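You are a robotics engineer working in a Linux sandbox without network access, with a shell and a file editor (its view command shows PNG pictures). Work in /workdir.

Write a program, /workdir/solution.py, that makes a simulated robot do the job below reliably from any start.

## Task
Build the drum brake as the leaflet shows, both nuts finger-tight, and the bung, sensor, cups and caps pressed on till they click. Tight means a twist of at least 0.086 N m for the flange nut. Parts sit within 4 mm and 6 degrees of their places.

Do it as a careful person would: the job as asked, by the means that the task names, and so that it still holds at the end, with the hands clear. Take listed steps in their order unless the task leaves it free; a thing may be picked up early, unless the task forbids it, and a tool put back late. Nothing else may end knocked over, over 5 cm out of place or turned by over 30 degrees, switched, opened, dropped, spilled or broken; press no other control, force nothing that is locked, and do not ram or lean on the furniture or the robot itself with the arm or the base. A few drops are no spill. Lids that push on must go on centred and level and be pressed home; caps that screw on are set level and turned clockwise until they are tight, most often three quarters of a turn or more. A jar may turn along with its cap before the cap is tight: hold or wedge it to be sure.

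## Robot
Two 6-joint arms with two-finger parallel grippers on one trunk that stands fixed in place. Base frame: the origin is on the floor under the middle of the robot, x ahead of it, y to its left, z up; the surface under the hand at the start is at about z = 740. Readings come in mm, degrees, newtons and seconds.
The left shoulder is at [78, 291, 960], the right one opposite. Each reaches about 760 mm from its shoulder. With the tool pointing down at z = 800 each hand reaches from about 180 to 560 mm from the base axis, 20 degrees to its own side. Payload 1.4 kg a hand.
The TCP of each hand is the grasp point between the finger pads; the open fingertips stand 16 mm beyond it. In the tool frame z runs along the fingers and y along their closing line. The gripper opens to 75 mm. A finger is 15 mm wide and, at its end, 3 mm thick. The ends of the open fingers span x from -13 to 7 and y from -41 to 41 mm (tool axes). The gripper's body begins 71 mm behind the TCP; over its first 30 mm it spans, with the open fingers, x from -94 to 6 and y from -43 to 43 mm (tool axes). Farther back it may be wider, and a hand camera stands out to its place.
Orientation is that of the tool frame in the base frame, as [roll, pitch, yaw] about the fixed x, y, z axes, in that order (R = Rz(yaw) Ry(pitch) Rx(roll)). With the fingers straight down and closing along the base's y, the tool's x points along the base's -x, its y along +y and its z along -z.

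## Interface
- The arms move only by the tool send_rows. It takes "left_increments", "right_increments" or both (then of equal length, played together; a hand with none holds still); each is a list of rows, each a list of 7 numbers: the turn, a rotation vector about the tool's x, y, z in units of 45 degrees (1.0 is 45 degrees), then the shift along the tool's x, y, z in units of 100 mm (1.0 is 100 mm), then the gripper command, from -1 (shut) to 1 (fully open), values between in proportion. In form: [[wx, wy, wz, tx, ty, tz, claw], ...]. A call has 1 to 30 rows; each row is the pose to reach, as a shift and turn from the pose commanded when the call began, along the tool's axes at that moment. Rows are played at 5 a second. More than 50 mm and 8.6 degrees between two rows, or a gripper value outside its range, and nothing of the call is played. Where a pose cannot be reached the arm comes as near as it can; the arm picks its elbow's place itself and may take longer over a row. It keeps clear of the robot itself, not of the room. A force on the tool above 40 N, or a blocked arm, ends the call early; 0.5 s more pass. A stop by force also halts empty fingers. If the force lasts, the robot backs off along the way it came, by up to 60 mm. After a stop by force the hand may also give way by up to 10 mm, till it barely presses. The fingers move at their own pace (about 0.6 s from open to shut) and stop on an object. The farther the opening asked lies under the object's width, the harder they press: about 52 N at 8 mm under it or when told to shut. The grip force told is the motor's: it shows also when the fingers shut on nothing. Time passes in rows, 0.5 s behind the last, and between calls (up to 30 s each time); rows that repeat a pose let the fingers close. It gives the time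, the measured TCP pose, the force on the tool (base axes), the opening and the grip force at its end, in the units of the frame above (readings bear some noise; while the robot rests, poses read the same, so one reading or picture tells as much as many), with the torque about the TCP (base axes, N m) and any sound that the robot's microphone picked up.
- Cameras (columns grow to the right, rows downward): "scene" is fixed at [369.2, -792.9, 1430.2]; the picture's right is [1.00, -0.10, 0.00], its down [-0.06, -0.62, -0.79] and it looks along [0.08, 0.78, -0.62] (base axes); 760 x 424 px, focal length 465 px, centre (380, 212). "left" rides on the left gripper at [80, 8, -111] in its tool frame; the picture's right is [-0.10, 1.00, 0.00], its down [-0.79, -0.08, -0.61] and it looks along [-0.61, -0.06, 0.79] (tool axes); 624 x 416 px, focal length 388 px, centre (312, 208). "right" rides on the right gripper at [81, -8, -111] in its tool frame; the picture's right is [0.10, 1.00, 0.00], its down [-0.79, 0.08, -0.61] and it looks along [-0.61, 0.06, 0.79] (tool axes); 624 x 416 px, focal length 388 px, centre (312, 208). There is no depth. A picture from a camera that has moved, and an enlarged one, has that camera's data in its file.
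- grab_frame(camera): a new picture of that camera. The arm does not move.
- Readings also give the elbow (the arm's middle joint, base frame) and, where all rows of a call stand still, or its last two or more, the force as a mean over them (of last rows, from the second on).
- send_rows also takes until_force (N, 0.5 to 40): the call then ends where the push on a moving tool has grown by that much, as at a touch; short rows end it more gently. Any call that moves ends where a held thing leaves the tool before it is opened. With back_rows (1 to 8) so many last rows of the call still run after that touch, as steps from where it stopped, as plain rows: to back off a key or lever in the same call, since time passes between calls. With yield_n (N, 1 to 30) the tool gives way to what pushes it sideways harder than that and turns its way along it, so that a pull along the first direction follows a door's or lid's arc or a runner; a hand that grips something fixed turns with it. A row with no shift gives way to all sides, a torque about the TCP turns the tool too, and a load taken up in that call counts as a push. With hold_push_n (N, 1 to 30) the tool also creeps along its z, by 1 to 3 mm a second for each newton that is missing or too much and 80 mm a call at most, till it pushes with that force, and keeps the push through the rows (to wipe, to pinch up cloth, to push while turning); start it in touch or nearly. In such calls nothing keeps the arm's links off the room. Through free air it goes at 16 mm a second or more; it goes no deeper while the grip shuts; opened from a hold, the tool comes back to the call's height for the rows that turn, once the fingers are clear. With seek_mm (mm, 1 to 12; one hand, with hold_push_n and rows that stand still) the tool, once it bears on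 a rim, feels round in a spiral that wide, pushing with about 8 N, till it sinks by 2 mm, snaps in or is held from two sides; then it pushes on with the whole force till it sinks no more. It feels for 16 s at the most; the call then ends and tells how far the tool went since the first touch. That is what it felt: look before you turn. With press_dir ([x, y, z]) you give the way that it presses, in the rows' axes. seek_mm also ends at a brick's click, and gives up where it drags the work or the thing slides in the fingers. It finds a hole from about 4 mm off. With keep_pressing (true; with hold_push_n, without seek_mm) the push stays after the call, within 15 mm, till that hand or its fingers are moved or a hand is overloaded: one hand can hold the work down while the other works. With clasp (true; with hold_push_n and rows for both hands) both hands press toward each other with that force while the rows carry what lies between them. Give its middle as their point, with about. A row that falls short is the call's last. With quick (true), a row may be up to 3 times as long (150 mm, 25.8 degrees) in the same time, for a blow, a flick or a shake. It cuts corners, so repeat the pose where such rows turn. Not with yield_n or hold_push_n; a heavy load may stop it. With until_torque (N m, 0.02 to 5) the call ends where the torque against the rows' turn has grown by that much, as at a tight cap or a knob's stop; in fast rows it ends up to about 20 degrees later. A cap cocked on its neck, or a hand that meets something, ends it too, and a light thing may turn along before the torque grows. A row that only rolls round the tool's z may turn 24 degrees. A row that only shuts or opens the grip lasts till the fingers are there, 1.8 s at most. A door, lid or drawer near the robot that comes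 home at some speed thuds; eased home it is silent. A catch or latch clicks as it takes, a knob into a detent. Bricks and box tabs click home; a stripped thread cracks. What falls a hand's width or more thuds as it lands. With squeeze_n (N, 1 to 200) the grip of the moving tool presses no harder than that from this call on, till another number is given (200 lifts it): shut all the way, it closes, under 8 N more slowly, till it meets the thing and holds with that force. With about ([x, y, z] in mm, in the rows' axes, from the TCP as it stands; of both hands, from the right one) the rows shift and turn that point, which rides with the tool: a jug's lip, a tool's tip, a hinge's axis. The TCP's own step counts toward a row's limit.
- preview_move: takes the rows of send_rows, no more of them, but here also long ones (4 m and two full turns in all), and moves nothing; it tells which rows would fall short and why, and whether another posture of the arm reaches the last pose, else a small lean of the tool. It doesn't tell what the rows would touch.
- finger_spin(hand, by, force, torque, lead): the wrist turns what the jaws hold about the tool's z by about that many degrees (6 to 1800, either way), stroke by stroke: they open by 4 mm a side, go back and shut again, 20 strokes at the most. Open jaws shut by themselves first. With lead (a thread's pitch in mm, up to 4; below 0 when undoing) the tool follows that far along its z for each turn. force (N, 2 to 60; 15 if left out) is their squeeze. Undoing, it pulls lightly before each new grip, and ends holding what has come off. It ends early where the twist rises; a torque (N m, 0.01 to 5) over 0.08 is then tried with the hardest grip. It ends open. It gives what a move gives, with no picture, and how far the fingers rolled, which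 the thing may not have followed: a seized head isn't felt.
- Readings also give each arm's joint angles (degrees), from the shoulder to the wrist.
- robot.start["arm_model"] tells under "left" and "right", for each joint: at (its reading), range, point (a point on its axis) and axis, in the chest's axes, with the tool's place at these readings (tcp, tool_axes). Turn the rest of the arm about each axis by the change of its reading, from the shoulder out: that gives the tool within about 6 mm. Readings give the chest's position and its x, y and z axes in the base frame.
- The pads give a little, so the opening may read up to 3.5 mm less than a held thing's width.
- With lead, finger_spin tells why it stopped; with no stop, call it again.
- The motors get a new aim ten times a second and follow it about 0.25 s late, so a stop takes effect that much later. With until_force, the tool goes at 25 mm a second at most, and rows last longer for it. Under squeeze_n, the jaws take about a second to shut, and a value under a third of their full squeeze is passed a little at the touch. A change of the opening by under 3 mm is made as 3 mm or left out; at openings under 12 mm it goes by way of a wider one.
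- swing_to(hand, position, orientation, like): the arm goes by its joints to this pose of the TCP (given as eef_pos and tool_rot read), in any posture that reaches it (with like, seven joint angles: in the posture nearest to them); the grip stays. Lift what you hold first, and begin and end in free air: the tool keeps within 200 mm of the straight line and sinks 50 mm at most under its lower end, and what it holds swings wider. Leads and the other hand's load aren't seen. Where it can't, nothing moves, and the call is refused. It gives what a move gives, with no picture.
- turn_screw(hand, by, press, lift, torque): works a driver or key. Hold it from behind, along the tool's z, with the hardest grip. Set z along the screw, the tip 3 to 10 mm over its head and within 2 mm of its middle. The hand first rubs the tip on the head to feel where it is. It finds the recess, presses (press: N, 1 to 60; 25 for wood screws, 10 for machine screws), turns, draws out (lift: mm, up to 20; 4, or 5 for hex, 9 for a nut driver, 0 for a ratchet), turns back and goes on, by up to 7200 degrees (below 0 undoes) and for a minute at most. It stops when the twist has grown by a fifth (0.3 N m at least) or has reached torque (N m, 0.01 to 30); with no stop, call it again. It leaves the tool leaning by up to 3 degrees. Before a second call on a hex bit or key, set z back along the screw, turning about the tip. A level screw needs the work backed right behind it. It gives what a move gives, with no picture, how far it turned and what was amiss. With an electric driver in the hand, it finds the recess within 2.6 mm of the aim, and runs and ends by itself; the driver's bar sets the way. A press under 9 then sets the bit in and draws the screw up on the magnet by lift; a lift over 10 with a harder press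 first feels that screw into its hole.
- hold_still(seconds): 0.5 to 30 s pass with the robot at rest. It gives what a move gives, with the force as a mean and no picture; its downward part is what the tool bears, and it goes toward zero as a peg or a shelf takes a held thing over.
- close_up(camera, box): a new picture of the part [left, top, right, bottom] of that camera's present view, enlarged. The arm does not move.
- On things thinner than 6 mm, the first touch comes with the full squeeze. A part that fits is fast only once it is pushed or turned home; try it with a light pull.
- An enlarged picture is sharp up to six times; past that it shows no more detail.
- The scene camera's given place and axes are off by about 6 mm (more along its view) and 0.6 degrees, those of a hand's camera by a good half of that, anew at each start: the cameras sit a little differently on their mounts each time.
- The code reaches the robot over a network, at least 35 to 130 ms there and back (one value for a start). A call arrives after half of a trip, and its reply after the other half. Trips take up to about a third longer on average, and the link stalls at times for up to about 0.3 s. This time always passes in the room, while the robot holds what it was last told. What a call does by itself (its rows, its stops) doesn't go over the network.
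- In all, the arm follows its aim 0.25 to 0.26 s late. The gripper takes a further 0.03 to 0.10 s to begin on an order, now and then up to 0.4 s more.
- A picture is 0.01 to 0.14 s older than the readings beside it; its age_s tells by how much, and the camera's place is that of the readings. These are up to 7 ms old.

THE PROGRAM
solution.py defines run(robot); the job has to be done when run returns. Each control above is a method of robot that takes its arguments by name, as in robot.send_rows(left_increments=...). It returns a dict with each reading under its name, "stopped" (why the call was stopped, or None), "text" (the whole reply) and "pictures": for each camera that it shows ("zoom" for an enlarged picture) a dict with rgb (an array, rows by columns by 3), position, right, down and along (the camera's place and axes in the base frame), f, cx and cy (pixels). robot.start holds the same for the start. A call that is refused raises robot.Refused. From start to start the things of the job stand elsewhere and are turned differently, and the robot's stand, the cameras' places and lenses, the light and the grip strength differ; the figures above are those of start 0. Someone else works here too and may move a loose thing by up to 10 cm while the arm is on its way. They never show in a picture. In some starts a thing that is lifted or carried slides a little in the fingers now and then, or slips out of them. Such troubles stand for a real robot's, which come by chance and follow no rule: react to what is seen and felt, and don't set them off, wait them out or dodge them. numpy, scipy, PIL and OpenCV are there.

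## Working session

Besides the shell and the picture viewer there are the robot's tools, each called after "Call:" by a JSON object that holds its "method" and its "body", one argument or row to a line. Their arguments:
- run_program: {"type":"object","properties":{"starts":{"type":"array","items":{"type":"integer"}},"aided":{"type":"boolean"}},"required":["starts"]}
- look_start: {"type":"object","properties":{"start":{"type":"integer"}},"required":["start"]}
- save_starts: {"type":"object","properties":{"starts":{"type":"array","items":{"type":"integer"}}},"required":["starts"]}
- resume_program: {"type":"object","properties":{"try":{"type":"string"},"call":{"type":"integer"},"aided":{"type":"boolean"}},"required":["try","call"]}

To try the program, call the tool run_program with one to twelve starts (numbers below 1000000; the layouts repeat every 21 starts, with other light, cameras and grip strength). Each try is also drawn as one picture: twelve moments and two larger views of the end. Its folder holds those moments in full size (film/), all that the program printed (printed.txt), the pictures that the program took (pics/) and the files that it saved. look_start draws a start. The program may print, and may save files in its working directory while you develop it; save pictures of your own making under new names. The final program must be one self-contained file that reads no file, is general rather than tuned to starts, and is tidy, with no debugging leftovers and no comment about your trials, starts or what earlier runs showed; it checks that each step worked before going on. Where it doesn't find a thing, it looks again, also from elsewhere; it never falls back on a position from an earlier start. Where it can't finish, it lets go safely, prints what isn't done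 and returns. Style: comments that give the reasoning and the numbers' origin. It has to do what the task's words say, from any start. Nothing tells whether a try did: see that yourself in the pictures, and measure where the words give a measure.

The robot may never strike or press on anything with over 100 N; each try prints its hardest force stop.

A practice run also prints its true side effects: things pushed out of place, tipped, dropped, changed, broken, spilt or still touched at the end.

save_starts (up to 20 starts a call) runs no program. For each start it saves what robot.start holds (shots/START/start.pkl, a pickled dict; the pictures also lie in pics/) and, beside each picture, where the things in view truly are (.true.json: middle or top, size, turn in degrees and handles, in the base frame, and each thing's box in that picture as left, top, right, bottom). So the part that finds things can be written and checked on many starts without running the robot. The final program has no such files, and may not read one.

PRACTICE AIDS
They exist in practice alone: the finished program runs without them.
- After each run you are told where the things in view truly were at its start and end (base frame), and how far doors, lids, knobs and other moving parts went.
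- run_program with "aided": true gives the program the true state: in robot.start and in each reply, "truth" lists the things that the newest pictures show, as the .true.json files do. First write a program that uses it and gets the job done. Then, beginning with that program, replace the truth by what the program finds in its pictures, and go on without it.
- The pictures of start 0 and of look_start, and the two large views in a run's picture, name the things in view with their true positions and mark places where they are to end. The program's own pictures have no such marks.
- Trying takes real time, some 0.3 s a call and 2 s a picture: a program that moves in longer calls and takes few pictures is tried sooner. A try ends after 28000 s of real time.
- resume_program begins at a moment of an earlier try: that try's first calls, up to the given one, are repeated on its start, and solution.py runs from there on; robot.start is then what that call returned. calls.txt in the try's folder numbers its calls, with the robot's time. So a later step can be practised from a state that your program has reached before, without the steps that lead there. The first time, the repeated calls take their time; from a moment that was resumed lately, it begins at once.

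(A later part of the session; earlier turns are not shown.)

```bash
cd /workdir/dev; cat src/10_geo.py src/20_parts.py
```

```text
"""Builds the drum brake of the leaflet with two soft arms and their hand cameras.

The arms' readings are off by millimetres and degrees, while the parts fit their pins within a millimetre. So every
part is known by its shape, and its pose is measured by fitting the shape's edges to the hand cameras' pictures. One
Kalman filter holds the parts' poses together with the arms' errors. Each part is then picked with a grasp that is
planned for both ends of its way, steered over its seat by eye, lowered, pressed or screwed home, and checked.

Lengths are in mm, angles in degrees, forces in N. Poses are 4 x 4 matrices.
"""
from contextlib import suppress
from dataclasses import dataclass, field, replace
from functools import cached_property, lru_cache
from itertools import product

import cv2
import numpy as np
from scipy.linalg import block_diag
from scipy.spatial import ConvexHull, Delaunay, KDTree
from scipy.spatial.transform import Rotation

# ---------------------------------------------------------------- poses

UP = np.array([0.0, 0.0, 1.0])


def turn(x=0.0, y=0.0, z=0.0):
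    """The pose that turns by a rotation vector."""
    pose = np.eye(4)
    pose[:3, :3] = cv2.Rodrigues(np.radians([x, y, z], dtype=float))[0]
    return pose


def shift(x=0.0, y=0.0, z=0.0):
    pose = np.eye(4)
    pose[:3, 3] = x, y, z
    return pose


def inv(pose):
    back = np.eye(4)
    back[:3, :3] = pose[:3, :3].T
    back[:3, 3] = -pose[:3, :3].T @ pose[:3, 3]
    return back


def from_twist(twist):
    """A small motion, given as three shifts and a rotation vector, as a pose."""
    return shift(*twist[:3]) @ turn(*twist[3:])


def from_twists(twists):
    poses = np.tile(np.eye(4), (len(twists), 1, 1))
    poses[:, :3, :3] = Rotation.from_rotvec(twists[:, 3:], degrees=True).as_matrix()
    poses[:, :3, 3] = twists[:, :3]
    return poses


def to_twist(pose):
    return np.r_[pose[:3, 3], Rotation.from_matrix(pose[:3, :3]).as_rotvec(degrees=True)]


def carry(pose):
    """The 6 x 6 matrix that takes a twist from a pose's own frame into the frame that the pose is given in."""
    rot, out = pose[:3, :3], np.zeros((6, 6))
    out[:3, :3] = out[3:, 3:] = rot
    out[:3, 3:] = np.cross(pose[:3, 3], rot, axisb=0, axisc=0) * np.pi / 180
    return out


def apply(pose, points):
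    return np.asarray(points, float) @ pose[:3, :3].T + pose[:3, 3]


def norm(vectors):
    return np.sqrt(np.square(vectors).sum(-1))


def unit(vectors):
    return vectors / (norm(vectors)[..., None] + 1e-12)


def heading(pose):
    return np.degrees(np.arctan2(pose[1, 0], pose[0, 0]))


def lean(pose):
    """The angle between a pose's z axis and that of the frame it is given in."""
    return np.degrees(np.arccos(np.clip(pose[2, 2], -1, 1)))


def wrap(angle, period=360.0):
    return (angle + period / 2) % period - period / 2


def spread(*sigmas):
    return np.diag(np.square(np.array(sigmas, float)))


# ---------------------------------------------------------------- shapes

# Median colours in the hand cameras' pictures, scaled to this colour of the table. Bare metal mirrors whatever is
# around it, so it may be of any brightness.
COLOURS = dict(table=(190, 185, 160), dark=(50, 50, 49), post=(24, 24, 22), light=(128, 122, 98), grey=(111, 110, 107),
               web=(130, 132, 128), brown=(75, 64, 47), black=(34, 33, 30), finger=(45, 44, 38), purple=(84, 61, 96),
               yellow=(182, 154, 40), teal=(60, 122, 117), green=(46, 77, 45), red=(124, 47, 39), blue=(45, 69, 113),
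               tray=(59, 91, 130), orange=(192, 120, 51), brass=(150, 125, 50), metal=(150, 148, 135))
TOLERANCES = dict(table=0.045, metal=0.11)   # of the hue, where it doesn't go with the colour's strength
PAINTS = list(COLOURS)
PALETTE = np.array(list(COLOURS.values()), float)


class Shape:
    """Triangles, which hide things, and line pieces, which may show as edges.

    A line has the normals of the two faces beside it if it shows only as an outline, and zeros if it is a crease."""

    def __init__(self, triangles, paints, lines, normals):
        self.triangles, self.paints, self.lines, self.normals = triangles, paints, lines, normals

    def __add__(self, other):
        return Shape(*(np.concatenate([getattr(self, name), getattr(other, name)])
                       for name in ("triangles", "paints", "lines", "normals")))

    def __radd__(self, zero):
        return self

    def at(self, pose):
        return Shape(apply(pose, self.triangles), self.paints, apply(pose, self.lines), self.normals @ pose[:3, :3].T)

    def mirrored(self):
        flip = np.array([1.0, -1.0, 1.0])
        return Shape((self.triangles * flip)[:, ::-1], self.paints, self.lines * flip, self.normals * flip)

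    def plain(self):
        """The same solid without edges to look for."""
        return Shape(self.triangles, self.paints, self.lines[:0], self.normals[:0])

    @cached_property
    def corners(self):
        points = self.triangles.reshape(-1, 3)
        return points[ConvexHull(points).vertices]

    @cached_property
    def cloud(self):
        """Points all over the surface, about 2 mm apart."""
        steps = np.ceil(norm(self.triangles - np.roll(self.triangles, 1, 1)).max(1) / 2).astype(int)
        points = []
        for count in np.unique(steps[steps > 0]):
            shares = np.array([(i, j, count - i - j) for i in range(count + 1) for j in range(count + 1 - i)]) / count
            points.append((shares @ self.triangles[steps == count]).reshape(-1, 3))
        points = np.concatenate(points)
        return points[np.unique(np.round(points / 2) @ (1e6, 1e3, 1), return_index=True)[1]]


def loft(rings, paint, creases=None):
    """The skin over a stack of closed rings of points, anticlockwise seen from above and listed upwards.

    There is one paint, or one for each band between two rings; creases names the rings that show as edges."""
    rings = np.asarray(rings, float)
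    ahead = np.roll(rings, -1, 1)
    a, b, c, d = rings[:-1], ahead[:-1], ahead[1:], rings[1:]
    normal = unit(np.cross(c - a, d - b))
    beside = np.stack([normal, np.roll(normal, 1, 1)], 2)
    beside[(beside[:, :, 0] * beside[:, :, 1]).sum(-1) < np.cos(np.radians(32))] = 0
    around = np.stack([rings, ahead], 2)[slice(None) if creases is None else list(creases)].reshape(-1, 2, 3)
    names = np.broadcast_to([PAINTS.index(name) for name in paint.split()], len(a))
    return Shape(np.stack([np.stack([a, b, c], 2), np.stack([a, c, d], 2)], 2).reshape(-1, 3, 3),
                 np.repeat(names, 2 * rings.shape[1]),
                 np.concatenate([around, np.stack([a, d], 2).reshape(-1, 2, 3)]),
                 np.concatenate([np.zeros_like(around), beside.reshape(-1, 2, 3)]))


def arc(radius, first=0.0, last=345.0, count=24, x=0.0, y=0.0):
    angles = np.radians(np.linspace(first, last, count))
    return np.c_[x + radius * np.cos(angles), y + radius * np.sin(angles)]


def level(outline, z):
    return np.c_[outline, np.full(len(outline), z)]


def lathe(profile, paint, x=0.0, y=0.0, count=24, creases=None):
    """A turned piece. The profile of (radius, height) runs up the outside and down the inside."""
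    return loft([level(arc(r, 0, 360 - 360 / count, count, x, y), z) for r, z in profile], paint, creases)


def slab(outline, low, high, paint, holes=(), depths=None):
    """A flat piece with an anticlockwise outline and round holes (x, y, radius), whose depths may have another paint."""
    outline = np.asarray(outline, float)
    bores = [arc(r, x=x, y=y) for x, y, r in holes]
    walls = loft([level(outline, low), level(outline, high)], paint)
    for hole in holes:
        walls += (lathe([(hole[2], high), (hole[2], low), (0, low)], depths, *hole[:2], creases=(0,)) if depths
                  else lathe([(hole[2], high), (hole[2], low)], paint, *hole[:2]))
    # Points along the long sides keep the triangles of the faces inside the outline.
    sides = [np.linspace(a, b, int(norm(b - a) / 10) + 1, endpoint=False)
             for a, b in zip(outline, np.roll(outline, -1, 0))]
    points = np.concatenate(sides + bores)
    faces = points[Delaunay(points).simplices]
    faces = faces[[cv2.pointPolygonTest(outline.astype(np.float32), tuple(middle), False) > 0
                   and all(norm(middle - (x, y)) > r for x, y, r in holes) for middle in faces.mean(1)]]
    faces = np.concatenate([np.insert(faces, 2, high, 2), np.insert(faces[:, ::-1], 2, low, 2)])
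    return walls + Shape(faces, np.full(len(faces), PAINTS.index(paint)), walls.lines[:0], walls.normals[:0])


def oblong(length, width, corner=0.0, x=0.0, y=0.0):
    """The outline of a rectangle, with round corners if wanted."""
    return np.concatenate([arc(corner, 90 * k, 90 * k + 90, 5 if corner else 1,
                               x + sx * (length / 2 - corner), y + sy * (width / 2 - corner))
                           for k, (sx, sy) in enumerate([(1, 1), (-1, 1), (-1, -1), (1, -1)])])


def band(inner, outer, first, last, low, high, paint):
    """A curved wall between two radii and two angles."""
    section = np.array([(inner, low), (inner, high), (outer, high), (outer, low)], float)
    angles = np.linspace(first, last, 25)
    rings = [apply(turn(z=angle), np.insert(section, 1, 0, 1)) for angle in angles]
    return loft([np.tile(rings[0].mean(0), (4, 1))] + rings + [np.tile(rings[-1].mean(0), (4, 1))], paint, (1, -2))


def pin(x, y, radius, low, high):
    return lathe([(radius, low), (radius, high - 1.1), (radius - 1.1, high), (0, high)], "metal", x, y, 18)


# ---------------------------------------------------------------- the brake's parts
# All sizes were measured in enlarged pictures of the parts, the seats in the leaflet's drawings. The plate's frame
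# has its origin in the middle of the plate's floor and its x axis towards the wheel cylinder's socket.

TABLE = 740.0            # the table's height, as the task gives it
FLOOR = TABLE + 28.0     # the plate's floor, on its pedestal
RAILS = TABLE + 13.0     # the top of the rails that flat parts lie on in the tray
ALONG_Y = turn(x=-90)    # lays a turned piece down


def shade(radius):
    """The darkness at the bottom of a deep hole."""
    return lathe([(radius, 0.8), (0, 0.8)], "dark").plain()


def dish_shape():
    return (lathe([(113, -5.3), (113, 8.2), (110.7, 8.2), (110.7, 0), (0, 0)], "post dark post dark", count=72)
            + lathe([(15.7, 0), (15.7, 4.3), (0, 4.3)], "metal light", count=36))


def plate_shape():
    shape = dish_shape()
    for x, y, outer, inner, top in ((-27, 29, 11, 7.15, 12.2), (-24, -22, 10, 6.2, 6.2)):
        shape += lathe([(outer, 0), (outer, top - 0.5), (outer - 0.5, top), (inner + 1.25, top), (inner, top - 1.25),
                        (inner, 0)], "dark light light light dark", x, y, creases=(1, 4))
    side = pin(-78, 15, 4, 0, 37) + pin(0, 79, 2.5, 0, 41)
    for x, y in ((-77, 34), (-12, 62), (72, 48)):
        side += lathe([(4.8, 0), (4.8, 14), (3.8, 15), (0, 15)], "post post dark", x, y, 18, (0, 2))
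    outer, inner = oblong(33, 35, x=72), oblong(26.8, 28.8, x=72)
    socket = loft([level(outer, 0), level(outer, 6), level(inner, 6), level(inner, 0)], "dark light dark", (1, 2))
    pedestal = slab(oblong(84, 254), -28, -22, "grey") + sum(
        lathe([(7, -22), (7, -16), (0, -16)], "metal", x, y, 6) for x in (-31, 31) for y in (-115, 115))
    return shape + side + side.mirrored() + socket + pedestal.plain()


def tray_shape():
    return slab(oblong(194, 120), 0, 3, "tray") + sum(
        slab(oblong(192, 5, y=y), 3, 13, "tray") for y in (-56.5, -14, 14, 56.5))


def cylinder_shape():
    end = [(0, -38), (4, -38), (5, -37), (5, -33), (9.9, -33), (13.6, -24), (13, -24)]
    body = lathe(end + [(r, -z) for r, z in end[::-1]],
                 "metal metal metal black black black grey black black black metal metal metal",
                 count=32, creases=(1, 4, 5, 8, 9, 12))
    return body.at(shift(z=20.4) @ ALONG_Y) + slab(oblong(26, 28, 1), 0, 10, "grey")


def shoe_shape(third_pin):
    """A shoe as it sits on the plate's left side."""
    inner = [(-68, 25.2), (-62, 34), (-45, 36), (-28, 46), (0, 52), (26, 48), (42, 42), (60, 39.1)]
    return (slab(np.r_[arc(93.5, 25.2, 164.2, 25), inner], 15, 18, "web", [(0, 79, 3.15)])
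            + band(93.5, 95.5, 32.2, 147.8, 0, 33, "web") + band(95.5, 100, 35, 145, 1, 32, "brown")
            + pin(48, 60, 3, 18, 30.5) + pin(-57, 44, 3, 18, 29.5) + pin(*third_pin, 3, 18, 26.5))


def nut_shape():
    hexagon = [level(arc(r / np.cos(np.pi / 6), 0, 300, 6), z) for r, z in ((6.4, 1.6), (6.4, 11.4), (6, 11.8), (3.4, 11.8))]
    return (lathe([(4.3, 0), (8.25, 0), (8.25, 1.6), (6.4, 3)], "metal", creases=(0, 1, 2)) + loft(hexagon, "metal", (1, 2))
            + lathe([(4.8, 11.8), (4.3, 11.8), (4.3, 0)], "metal", creases=(1,)) + shade(4.3))


def pawl_shape():
    outline = np.r_[arc(7.45, -78, 102, 7, 48, 60), [(29.9, 64.6)], arc(6.1, 60, 215, 6, 16, 66), [(11.6, 58), (7.7, 51.2)],
                    arc(4.4, 180, 360, 7, 12.1, 27.2), [(16.4, 48.5), (19.4, 53.7), (24.6, 50.4), (28.3, 49.6)]]
    return slab(outline, 0, 3, "orange", [(48, 60, 3.5), (16, 66, 3.5)]) + pin(28, 57, 3, 3, 15)


def lever_shape():
    outline = np.r_[arc(7.4, -94, 86, 7, 48, -60), [(30, -50), (-28.6, -47)], arc(7.3, 50, 230, 7, -41, -44),
                    [(-36.5, -59.8), (-32.4, -61.6), (29.3, -64.8)]]
    return (slab(outline, 0, 3, "brass", [(48, -60, 3.5), (-32, -54, 3.5)]) + pin(28, -57, 3, 3, 15)
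            + slab(oblong(10, 2.4, 0, -41.3, -41), 3, 13.5, "brass"))


def strut_shape():
    fork = slab([(7, 44.2), (7, 64), (3.9, 64), (3.9, 52.4), (-3.9, 52.4), (-3.9, 64), (-7, 64), (-7, 44.2)], 0, 8, "metal")
    rod = (lathe([(4, -44.2), (4, 44.2)], "metal", creases=())
           + lathe([(4, 24), (9.5, 24), (9.5, 28), (4, 28)], "brass", creases=(1, 2)))
    return rod.at(shift(z=4) @ ALONG_Y) + fork + fork.at(turn(z=180))


def spring_shape(span, coil, paint):
    """A return spring: a close-wound coil between two eyes of round wire."""
    wire = np.insert(arc(1.1, 330, 0, 12, 5.4, 1.1), 1, 0, 1)
    end = (loft([apply(shift(y=span / 2) @ turn(z=angle), wire) for angle in range(0, 361, 20)], paint, ())
           + lathe([(1.1, coil / 2), (1.1, span / 2 - 5.4)], paint, count=12, creases=()).at(shift(z=1.1) @ ALONG_Y))
    body = lathe([(0, -coil / 2), (5.55, -coil / 2), (5.55, coil / 2), (0, coil / 2)], paint, creases=(1, 2))
    return body.at(shift(z=6) @ ALONG_Y) + end + end.mirrored()


@dataclass
class Grip:
    """A way to hold a part, in the part's frame."""
    point: tuple            # midway between the pads
    yaw: float              # 0 closes along y
    width: float
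    sink: float             # how far the fingertips reach below the point
    swings: tuple = (0,)    # turns out of the level that the closing line may take, on a round bar
    cost: float = 0.0       # how much less welcome it is than the best grip


@dataclass(eq=False)
class Kind:
    """One sort of part. Its own frame has its origin on the underside, and the plate's axes when it is seated."""
    name: str
    shape: Shape
    paint: str              # the colour to look for
    symmetry: int = 1       # equal poses in one turn; 0 if it is round
    seats: list = field(default_factory=list)
    travel: float = 0.0     # how far above the seat it first meets its pin or hole
    grips: list = field(default_factory=list)
    clicks: bool = False
    screws: bool = False
    spot: tuple = ()        # where that colour is, if not in the middle
    in_tray: bool = False
    pegs: tuple = ()        # the pins of other parts that it goes onto: their kind, and x and y in the plate's frame
    drop: float = 0.0       # how far above the seat it is let go
    rolls: int = 0          # how far it may roll about its y axis when it falls; 90 if its two faces are alike

    @cached_property
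    def middle(self):
        return (self.shape.corners.min(0) + self.shape.corners.max(0)) / 2

    @cached_property
    def size(self):
        return norm(self.shape.corners - self.middle).max()

    @property
    def fastens(self):
        return self.clicks or self.screws

    def rest(self, height, x=0, y=0):
        """Its pose on a level when it is tipped about its axes by these angles."""
        return shift(z=height - apply(turn(x, y), self.shape.corners)[:, 2].min()) @ turn(x, y)

    def turns(self, step=15):
        """The turns that leave it looking the same."""
        return [turn(z=angle) for angle in np.arange(0, 360, 360 / self.symmetry if self.symmetry else step)]


def in_place(name, shape, paint, origin, **more):
    """A kind whose shape is given in the plate's frame."""
    return Kind(name, shape.at(shift(-origin[0], -origin[1])), paint, 1, [origin], **more)


def rim_grips(side):
    return [Grip((96.75 * np.cos(np.radians(angle)), side * (96.75 * np.sin(np.radians(angle)) - 70), 27),
                 side * (angle - 90), 6.5, 7, cost=abs(angle - 90) / 15) for angle in range(70, 111, 10)]


def pin_grips(x, y):
    return [Grip((x, y, 10), yaw, 6, 5) for yaw in range(0, 180, 15)]


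def bar_grips(z, width, sink, places, swings):
    return [Grip((0, y, z), 90, width, sink, swings, abs(y) / 15) for y in places]


DISH = Kind("plate's round outline", dish_shape(), "dark", 0)
PLATE = Kind("backing plate", plate_shape(), "dark")
TRAY = Kind("tray", tray_shape(), "tray", 2)
SENSOR = Kind("sensor", lathe([(0, 0), (7, 0), (7, 10), (9.5, 10), (9.5, 25), (8.5, 26), (5, 26), (5, 33.5), (4.4, 34.1), (0, 34.1)],
                              "black black purple purple purple purple metal metal metal", creases=(1, 3, 4, 5, 7, 8)),
              "purple", 0, [(-27, 29, 2)], 10, [Grip((0, 0, 21), 0, 19, 6)], clicks=True, rolls=180)
BUNG = Kind("bung", lathe([(0, 0), (6, 0), (6, 5.2), (9, 5.2), (9, 13.4), (7.5, 15.9), (0, 15.9)], "yellow", creases=(3, 4, 5)),
            "yellow", 0, [(-24, -22, 2)], 4.2, [Grip((0, 0, 11), 0, 18, 4)], clicks=True, rolls=180)
BLOCK = Kind("anchor block", slab(oblong(20, 48, 3), 0, 18, "grey", [(0, 15, 4.3), (0, -15, 4.3)], "dark"), "grey", 2,
             [(-78, 0, 0)], 37, [Grip((0, 0, 12), 90, 20, 7), Grip((0, 0, 12), 0, 48, 7, cost=0.5)], rolls=90)
CYLINDER = Kind("wheel cylinder", cylinder_shape(), "grey", 2, [(72, 0, 0)], 6,
                bar_grips(20.4, 26, 6, (0,), (-24, -12, 0, 12, 24)), rolls=180)
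LEADING = in_place("leading shoe", shoe_shape((16, 66)), "brown", (0, 70, 0), travel=26, grips=rim_grips(1),
                   spot=(0, 28, 30))
TRAILING = in_place("trailing shoe", shoe_shape((-32, 54)).mirrored(), "brown", (0, -70, 0), travel=26,
                    grips=rim_grips(-1), spot=(0, -28, 30))
COVER = Kind("cover plate", slab(oblong(22, 68, 6), 0, 3, "brass", [(0, 15, 4.5), (0, -15, 4.5)]), "brass", 2,
             [(-78, 0, 18)], 19, [Grip((0, 0, 1.5), 90, 22, 4), Grip((0, 0, 1.5), 0, 68, 4, cost=1),
                                  Grip((0, 0, 1.5), 90, 22, 1.5, cost=4)], in_tray=True, drop=3.5)
NUT = Kind("flange nut", nut_shape(), "metal", 6, [(-78, 15, 21), (-78, -15, 21)], 16, [Grip((0, 0, 8.5), 0, 13, 3.5)],
           screws=True, drop=6.5, rolls=180)
GREEN = Kind("hold-down spring", lathe([(8.3, 0.8), (8.3, 13.2), (6.6, 13.2), (6.6, 0.8)], "green") + shade(6.6), "green", 0,
             [(0, 79, 18), (0, -79, 18)], 23, [Grip((0, 0, 8), 0, 16.6, 4)], drop=2, rolls=90)
CUP = Kind("spring cup", lathe([(2.8, 0), (10.6, 0), (10.6, 2.7), (10.6, 9.1), (9.4, 9.1), (9.4, 4), (3.8, 4), (2.8, 3.2), (2.8, 0)],
                               "metal", count=32, creases=range(2, 9)),
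           "metal", 0, [(0, 79, 32), (0, -79, 32)], 9, [Grip((0, 0, 5.5), 0, 21.2, 3.7)], clicks=True, rolls=180)
PAWL = in_place("pawl", pawl_shape(), "orange", (28, 57, 18), travel=12.5, grips=pin_grips(0, 0), in_tray=True,
                pegs=((LEADING, 48, 60), (LEADING, 16, 66)))
LEVER = in_place("handbrake lever", lever_shape(), "brass", (8, -56, 18), travel=12.5, grips=pin_grips(20, -1), in_tray=True,
                 pegs=((TRAILING, 48, -60), (TRAILING, -32, -54)))
STRUT = Kind("strut", strut_shape(), "brass", 1, [(28, 0, 21)], 12, bar_grips(4, 8, 5, (-10, 0), (-24, -12, 0, 12, 24)),
             spot=(0, 26, 6), in_tray=True, pegs=((PAWL, 28, 57), (LEVER, 28, -57)), rolls=90)
RED = Kind("red spring", spring_shape(120, 62, "red"), "red", 2, [(48, 0, 21)], 9.5,
           bar_grips(6, 11.8, 4, (0,), (-12, 0, 12)) + [Grip((0, 0, 7), 0, 64, 4, cost=2)],
           pegs=((LEADING, 48, 60), (TRAILING, 48, -60)), rolls=180)
BLUE = Kind("blue spring", spring_shape(88, 44, "blue"), "blue", 2, [(-57, 0, 18)], 11.5,
            bar_grips(6, 11.8, 4, (0,), (-12, 0, 12)) + [Grip((0, 0, 7), 0, 46, 4, cost=2)],
            pegs=((LEADING, -57, 44), (TRAILING, -57, -44)), rolls=180)
CAP = Kind("pivot cap", lathe([(0, 7), (3.1, 7), (3.1, 0), (7, 0), (7, 9), (6, 10), (0, 10)], "black black teal teal teal teal",
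                              creases=(2, 3, 4, 5)),
           "teal", 0, [(48, 60, 23.2), (48, -60, 23.2)], 7.3, [Grip((0, 0, 6), 0, 14, 3.5)], clicks=True, pegs=RED.pegs, rolls=180)

# The leaflet's order.
STEPS = [SENSOR, BUNG, BLOCK, CYLINDER, LEADING, TRAILING, COVER, NUT, GREEN, CUP, PAWL, LEVER, STRUT, RED, BLUE, CAP]

# ---------------------------------------------------------------- the hand, in the tool's frame

# Sections through a finger, measured in the hand cameras' pictures: z, x of its front and back, and the distance of its
# outer and inner face from the pad's plane.
FINGER = np.array([(-68, 9.7, -94, 21.5, 2.2), (-52, 9.7, -78, 21.5, 2.2), (-28, 6.8, -46.9, 14.9, 2.4),
                   (-10.5, 6.8, -27.9, 7.5, 0.8), (14.5, 6.7, -6.8, 3.05, 0), (16, 6.8, -4.3, 2.75, 0)])
FINGER_RINGS = np.array([[(front, inner, z), (front, outer, z), (back, outer, z), (back, inner, z)]
                         for z, front, back, outer, inner in FINGER])
FINGER_SHAPE = loft(FINGER_RINGS, "finger", (5,))
BODY_SHAPE = slab(oblong(102, 130, x=-43), -90, -57, "finger").plain()


@lru_cache(maxsize=8)
def hand_shape(width):
    finger = FINGER_SHAPE.at(shift(y=width / 2))
    return finger + finger.mirrored() + BODY_SHAPE
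```

```bash
cd /workdir/dev; cat src/30_vision.py
```

```text
# ---------------------------------------------------------------- seeing a shape in a picture

class Picture:
    """One picture, for things given in its camera's frame. White is the table's colour as this camera shows it."""

    def __init__(self, data, white):
        self.rgb, self.white = np.asarray(data["rgb"]), white
        self.focal, self.centre = data["f"], np.array([data["cx"], data["cy"]]) - 0.5
        self.size = np.array(self.rgb.shape[1::-1])
        self.layers = {}

    def project(self, points):
        return points[..., :2] / np.maximum(points[..., 2:], 1.0) * self.focal + self.centre

    def rays(self, pixels):
        return np.insert((np.asarray(pixels, float) - self.centre) / self.focal, 2, 1.0, -1)

    def holds(self, pixels, margin=0):
        return ((pixels > margin) & (pixels < self.size - 1 - margin)).all(-1)

    def layer(self, key, make):
        if key not in self.layers:
            self.layers[key] = make()
        return self.layers[key]

    def smooth(self, blur):
        return self.layer(("smooth", blur), lambda: cv2.GaussianBlur(self.rgb.astype(np.float32), (0, 0), blur))

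    def slopes(self, blur):
        """The colours' relative change across the blur's width, to the right and downwards."""
        return self.layer(("slopes", blur), lambda: [
            cv2.Sobel(np.log(self.smooth(blur) + 25), -1, *way, scale=blur / 4) for way in ((1, 0), (0, 1))])

    def likeness(self, paint):
        """How much each pixel looks like a paint, from 0 to 1. Shadows change the brightness far more than the hue."""
        def make():
            wanted = np.log(np.add(COLOURS[paint], 8) / np.add(COLOURS["table"], 8))
            miss = self.layer("log", lambda: np.log((self.smooth(0.7) + 8) / (self.white + 8))) - wanted
            bright = miss.mean(2)
            hue = norm(miss - bright[..., None]) / TOLERANCES.get(paint, 0.025 + 0.27 * norm(wanted - wanted.mean()))
            return np.exp(-0.5 * (hue ** 2 + (bright / (2 if paint == "metal" else 0.45)) ** 2)).astype(np.float32)
        return self.layer(paint, make)

    def covered(self, shape):
        """The pixels that a shape covers."""
        mask = np.zeros(self.rgb.shape[:2], np.uint8)
        for triangle in np.clip(self.project(shape.triangles), -9000, 9000).round().astype(np.int32):
            cv2.fillConvexPoly(mask, triangle, 1)
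        return mask


def sample(layer, pixels):
    """A layer's values at rows of pixels."""
    return cv2.remap(layer, pixels.astype(np.float32), None, cv2.INTER_LINEAR, borderMode=cv2.BORDER_REPLICATE)


def first_hit(picture, solid, pixels, ground):
    """Depth and paint of the nearest face behind each pixel; the ground's paint where there is none."""
    tri = solid.triangles
    keep = ((np.cross(tri[:, 1] - tri[:, 0], tri[:, 2] - tri[:, 0]) * tri[:, 0]).sum(1) < -1e-6) & (tri[..., 2].min(1) > 5)
    tri, paints = tri[keep], solid.paints[keep]
    corner = picture.project(tri)
    low, high = corner.min(1), corner.max(1)
    # Pair each triangle with the pixels in its range of columns, then weed the pairs out.
    order = np.argsort(pixels[:, 0])
    first, last = (np.searchsorted(pixels[order, 0], side[:, 0]) for side in (low, high))
    face = np.repeat(np.arange(len(tri)), last - first)
    point = order[np.arange(len(face)) + np.repeat(last - np.cumsum(last - first), last - first)]
    keep = (pixels[point, 1] >= low[face, 1]) & (pixels[point, 1] <= high[face, 1])
    face, point = face[keep], point[keep]
    away = corner[face] - pixels[point, None]
    b, c = np.roll(away, -1, 1), np.roll(away, -2, 1)
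    share = b[..., 0] * c[..., 1] - b[..., 1] * c[..., 0]
    share /= share.sum(1, keepdims=True) - 1e-12
    keep = (share > -1e-6).all(1)
    face, point = face[keep], point[keep]
    found = 1 / (share[keep] / tri[face, :, 2]).sum(1)
    order = np.argsort(-found)
    depth, paint = np.full(len(pixels), 1e6), np.full(len(pixels), PAINTS.index(ground))
    depth[point[order]], paint[point[order]] = found[order], paints[face[order]]
    return depth, paint


class Edges:
    """Points along the edges of a shape that a picture should show, with the colour step expected across each."""

    def __init__(self, picture, shape, pose, others=None, most=500, ground="table"):
        seen = shape.at(pose)
        facing = (seen.normals * seen.lines[:, :1]).sum(-1)
        ends = picture.project(seen.lines)
        length = norm(ends[:, 1] - ends[:, 0])
        length *= (facing[:, 0] * facing[:, 1] <= 0) & (seen.lines[..., 2].min(1) > 20) & picture.holds(ends, -100).any(1)
        total = np.cumsum(length)
        self.gap = max(2.0, total[-1] / most)
        marks = np.arange(self.gap / 2, total[-1], self.gap)
        line = np.searchsorted(total, marks)
        along = seen.lines[line, 1] - seen.lines[line, 0]
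        points = seen.lines[line, 1] - ((total[line] - marks) / length[line])[:, None] * along
        pixels = picture.project(points)
        normals = unit(ends[line, 1] - ends[line, 0])[:, ::-1] * (1, -1)
        depth, paint = (a.reshape(3, -1) for a in first_hit(
            picture, seen if others is None else seen + others,
            np.concatenate([pixels - 1.2 * normals, pixels + 1.2 * normals, pixels]), ground))
        keep = picture.holds(pixels, 3) & (depth[2] > points[:, 2] - 0.4)
        if shape.paints[0] != PAINTS.index("finger"):
            keep &= (paint[:2] != PAINTS.index("finger")).all(0)
        self.picture, self.pixels, self.normals = picture, pixels[keep], normals[keep]
        self.points, self.tangents = apply(inv(pose), points[keep]), unit(along[keep]) @ pose[:3, :3]
        self.paints = paint[:2, keep].T
        # The colours that tell are its own and the ground's.
        own = np.isin(self.paints, shape.paints) & (np.abs(depth[:2] - points[:, 2]) < 4).T[keep]
        self.telling = own | (self.paints == PAINTS.index(ground))
        colours = np.log(PALETTE[self.paints] + 20)
        step = colours[:, 1] - colours[:, 0]
        self.steps = unit(step) * ((norm(step) > 0.6) & (self.paints != PAINTS.index("metal")).all(1))[:, None]

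    def __len__(self):
        return len(self.points)

    def search(self, reach, blur):
        """The best few edge crossings within reach of each point: their offsets (pixels) and strengths (0 to 1)."""
        strides = np.arange(-int(reach / blur) - 2, int(reach / blur) + 3) * blur
        grid = self.pixels[:, None] + strides[:, None] * self.normals[:, None]
        along = self.normals[:, None, ::-1] * (1.5 * blur, -1.5 * blur)
        colour = sum(sample(self.picture.smooth(blur), grid + k * along) for k in (-1, 0, 1)) / 3
        slope = (colour[:, 2:] - colour[:, :-2]) / (colour[:, 1:-1] + 25)
        score = np.where(self.steps.any(1)[:, None], (slope * self.steps[:, None]).sum(-1), norm(slope))
        before, here, after = score[:, :-2], score[:, 1:-1], score[:, 2:]
        offset = strides[2:-2] + blur * np.clip((before - after) / (2 * (before - 2 * here + after) - 1e-9), -0.5, 0.5)
        # Grain gives slopes of about 0.02, the weakest true edges 0.05, most of them 0.2 and more.
        strength = np.where((here > before) & (here >= after) & (here > 0.02), here ** 2 / (here ** 2 + 0.1 ** 2), 0)
        best = np.argsort(-strength, 1)[:, :5]
        self.offset, self.strength = (np.take_along_axis(a, best, 1) for a in (offset, strength))

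    def slope(self, pose):
        """How the points move across their edges, in pixels, with a twist of the pose."""
        points = apply(pose, self.points)
        pull = np.c_[self.normals, -(self.normals * points[:, :2]).sum(1) / points[:, 2]] * self.picture.focal / points[:, 2:]
        pull = pull @ pose[:3, :3]
        return np.c_[pull, np.cross(self.points, pull) * np.pi / 180]

    def match(self, pose, sigma):
        """How far each point lies from its likely crossing at this pose, and how sure that is."""
        moved = ((self.picture.project(apply(pose, self.points)) - self.pixels) * self.normals).sum(1)
        miss = self.offset - moved[:, None]
        weight = self.strength * np.exp(-0.5 * (miss / sigma) ** 2)
        total = weight.sum(1)
        return (weight * miss).sum(1) / (total + 1e-9), total / (total + 0.15)

    def agreement(self, picture, poses, blur, count, hidden=None):
        """For each of many poses, how well so many of the points meet the edges and colours that they should."""
        chosen = np.linspace(0, len(self), min(count, len(self)), endpoint=False).astype(int)
        turned = poses[:, :3, :3].transpose(0, 2, 1).astype(np.float32)
        points = self.points[chosen].astype(np.float32) @ turned + poses[:, None, :3, 3].astype(np.float32)
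        pixels = picture.project(points)
        ways = unit(picture.project(points + self.tangents[chosen].astype(np.float32) @ turned) - pixels)
        right, down = (sample(layer, pixels) for layer in picture.slopes(blur))
        across, along = right * ways[..., 1:] - down * ways[..., :1], right * ways[..., :1] + down * ways[..., 1:]
        steps = self.steps[chosen]
        score = np.where(steps.any(1), (across * steps).sum(-1), norm(across)) - 0.7 * norm(along)
        score = np.maximum(score / (np.abs(score) + 0.12), -0.2)
        for side, sign in enumerate((-2.0, 2.0)):
            paints, telling = self.paints[chosen, side], self.telling[chosen, side]
            for paint in set(paints[telling]):
                some = telling & (paints == paint)
                beside = pixels[:, some] + ways[:, some, ::-1] * (sign, -sign)
                score[:, some] += 0.5 * (sample(picture.likeness(PAINTS[paint]), beside) - 0.5)
        seen = picture.holds(pixels, 2)
        if hidden is not None:
            seen &= sample(hidden, pixels) == 0
        return (score * seen).sum(1) / np.maximum(seen.sum(1), 0.8 * len(chosen))


@dataclass
class Fit:
    pose: np.ndarray
    information: np.ndarray   # about a twist of the pose, from this picture alone
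    quality: float            # the share of the edges that were found
    length: float             # of the edges in view, in pixels


# Fixed draws from a normal distribution, to try out the poses that an estimate leaves open.
DRAWS = np.random.default_rng(0).standard_normal((1500, 6))


def fit_shape(picture, shape, pose, cov, others=None, ground="table"):
    """Fits a shape's edges to a picture, starting from a pose with a covariance. None if it is out of sight."""
    prior, stiffness = pose, np.linalg.inv(cov)
    edges = Edges(picture, shape, pose, others, ground=ground)
    if len(edges) < 12:
        return None
    slope = edges.slope(pose)
    doubt = np.sqrt((slope @ cov * slope).sum(1).mean())
    # Where neighbouring edges could be mistaken for each other, first try many poses, in ever finer rounds.
    best, root, scale = np.zeros((1, 6)), np.linalg.cholesky(cov), 1.4
    while doubt * scale > 2:
        tries = best[np.arange(len(DRAWS)) % len(best)] + scale * DRAWS
        blur = float(np.clip(np.round(doubt * scale / 6), 1, 4))
        score = edges.agreement(picture, prior @ from_twists(tries @ root.T), blur, 70) - 0.004 * (tries ** 2).sum(1)
        best, scale = tries[np.argsort(-score)[:6]], scale / 3
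        pose = prior @ from_twist(root @ best[0])
    for reach in (5, 3):
        if reach == 3 or pose is not prior:
            edges = Edges(picture, shape, pose, others, ground=ground)
        if len(edges) < 12:
            return None
        edges.search(1.5 * reach, 1.0)
        for sigma in np.geomspace(reach / 2, 0.9, 5):
            (miss, weight), slope = edges.match(pose, sigma), edges.slope(pose)
            # Points that lie closer than 16 pixels share their errors.
            weight = weight * min(edges.gap / 16, 1) / sigma ** 2
            information = slope.T @ (slope * weight[:, None])
            pose = pose @ from_twist(np.linalg.solve(
                information + stiffness, slope.T @ (weight * miss) - stiffness @ to_twist(inv(prior) @ pose)))
    return Fit(pose, information, edges.match(pose, 1.0)[1].mean(), len(edges) * edges.gap)


@lru_cache(maxsize=None)
def outline_from(kind, way, ground):
    """A kind's edges as they show from a direction in its own frame."""
    along = -unit(np.array(way, float))
    right = unit(np.cross(along, (0.6, 0.8, 0.01)))
    pose = shift(z=400)
    pose[:3, :3] = right, np.cross(along, right), along
    blank = Picture(dict(rgb=np.zeros((416, 624, 0)), f=600.0, cx=312, cy=208), None)
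    return Edges(blank, kind.shape, pose, None, 200, ground)


def propose(picture, camera, kind, rest, ground, wanted, hidden, most):
    """The likeliest poses of a part that rests like so on some level, over the wanted pixels."""
    spot = apply(rest, kind.spot or (0, 0, kind.shape.corners[:, 2].mean()))
    size = norm((apply(rest, kind.shape.corners) - spot)[:, :2]).max()
    pixel = (camera[2, 3] - spot[2]) / picture.focal
    # The steps shift its edges by no more than the blur's width.
    blur = 3 if kind is DISH else 2 if size > 20 else 1
    stride = blur + 1
    period = 360 if lean(rest) % 180 > 1 else 360 / kind.symmetry if kind.symmetry else 1
    yaws = np.linspace(0, period, int(np.ceil(np.radians(period) * size / pixel / (2 * stride))), endpoint=False)
    # Only the places where its colour shows best are tried.
    colour = picture.likeness(kind.paint) * (1 - picture.likeness("table")) * (hidden == 0)
    colour = cv2.blur(colour, (int(14 / pixel) | 1,) * 2) * wanted
    if kind.paint == "metal" and ground == "table":   # next to no colour at all, so the open table around it has to tell
        around = cv2.blur(np.maximum(picture.likeness("table"), hidden * 0.6), (int(50 / pixel) | 1,) * 2)
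        colour *= around > 0.35
    colour = colour[::stride, ::stride]
    pixels = np.argwhere(colour > 0.03)[np.argsort(-colour[colour > 0.03])][:120000 // len(yaws), ::-1] * stride
    rays = picture.rays(pixels) @ camera[:3, :3].T
    places = camera[:3, 3] + rays * (spot[2] - camera[2, 3]) / rays[:, 2:]
    if not len(places):
        return []
    turned = np.array([turn(z=yaw) @ shift(*-spot[:2]) @ rest for yaw in yaws])
    place, yaw = np.divmod(np.arange(len(places) * len(yaws)), len(yaws))
    # A few points weed out most poses; the rest get more.
    for count, share in ((10, 0.05), (60, 1.0)):
        poses = turned[yaw]
        poses[:, :2, 3] += places[place, :2]
        ways = np.round(2.5 * unit(((camera[:3, 3] - poses[:, :3, 3])[:, None] @ poses[:, :3, :3])[:, 0])).astype(int)
        keys, score = ways @ (100, 10, 1), np.zeros(len(poses))
        for key in np.unique(keys):
            group = np.flatnonzero(keys == key)
            edges = outline_from(kind, tuple(ways[group[0]]), ground)
            for some in np.array_split(group, len(group) * count // 50000 + 1):
                score[some] = edges.agreement(picture, inv(camera) @ poses[some], blur, count, hidden)
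        best = np.argsort(-score)[:int(len(score) * share) + 300]
        place, yaw, poses, score = place[best], yaw[best], poses[best], score[best]
    found = []
    while len(score) and len(found) < most and score[0] > 0.15:
        found.append(poses[0].copy())
        apart = norm(places[place, :2] - places[place[0], :2]) > min(size, 15)
        place, poses, score = place[apart], poses[apart], score[apart]
    return found
```

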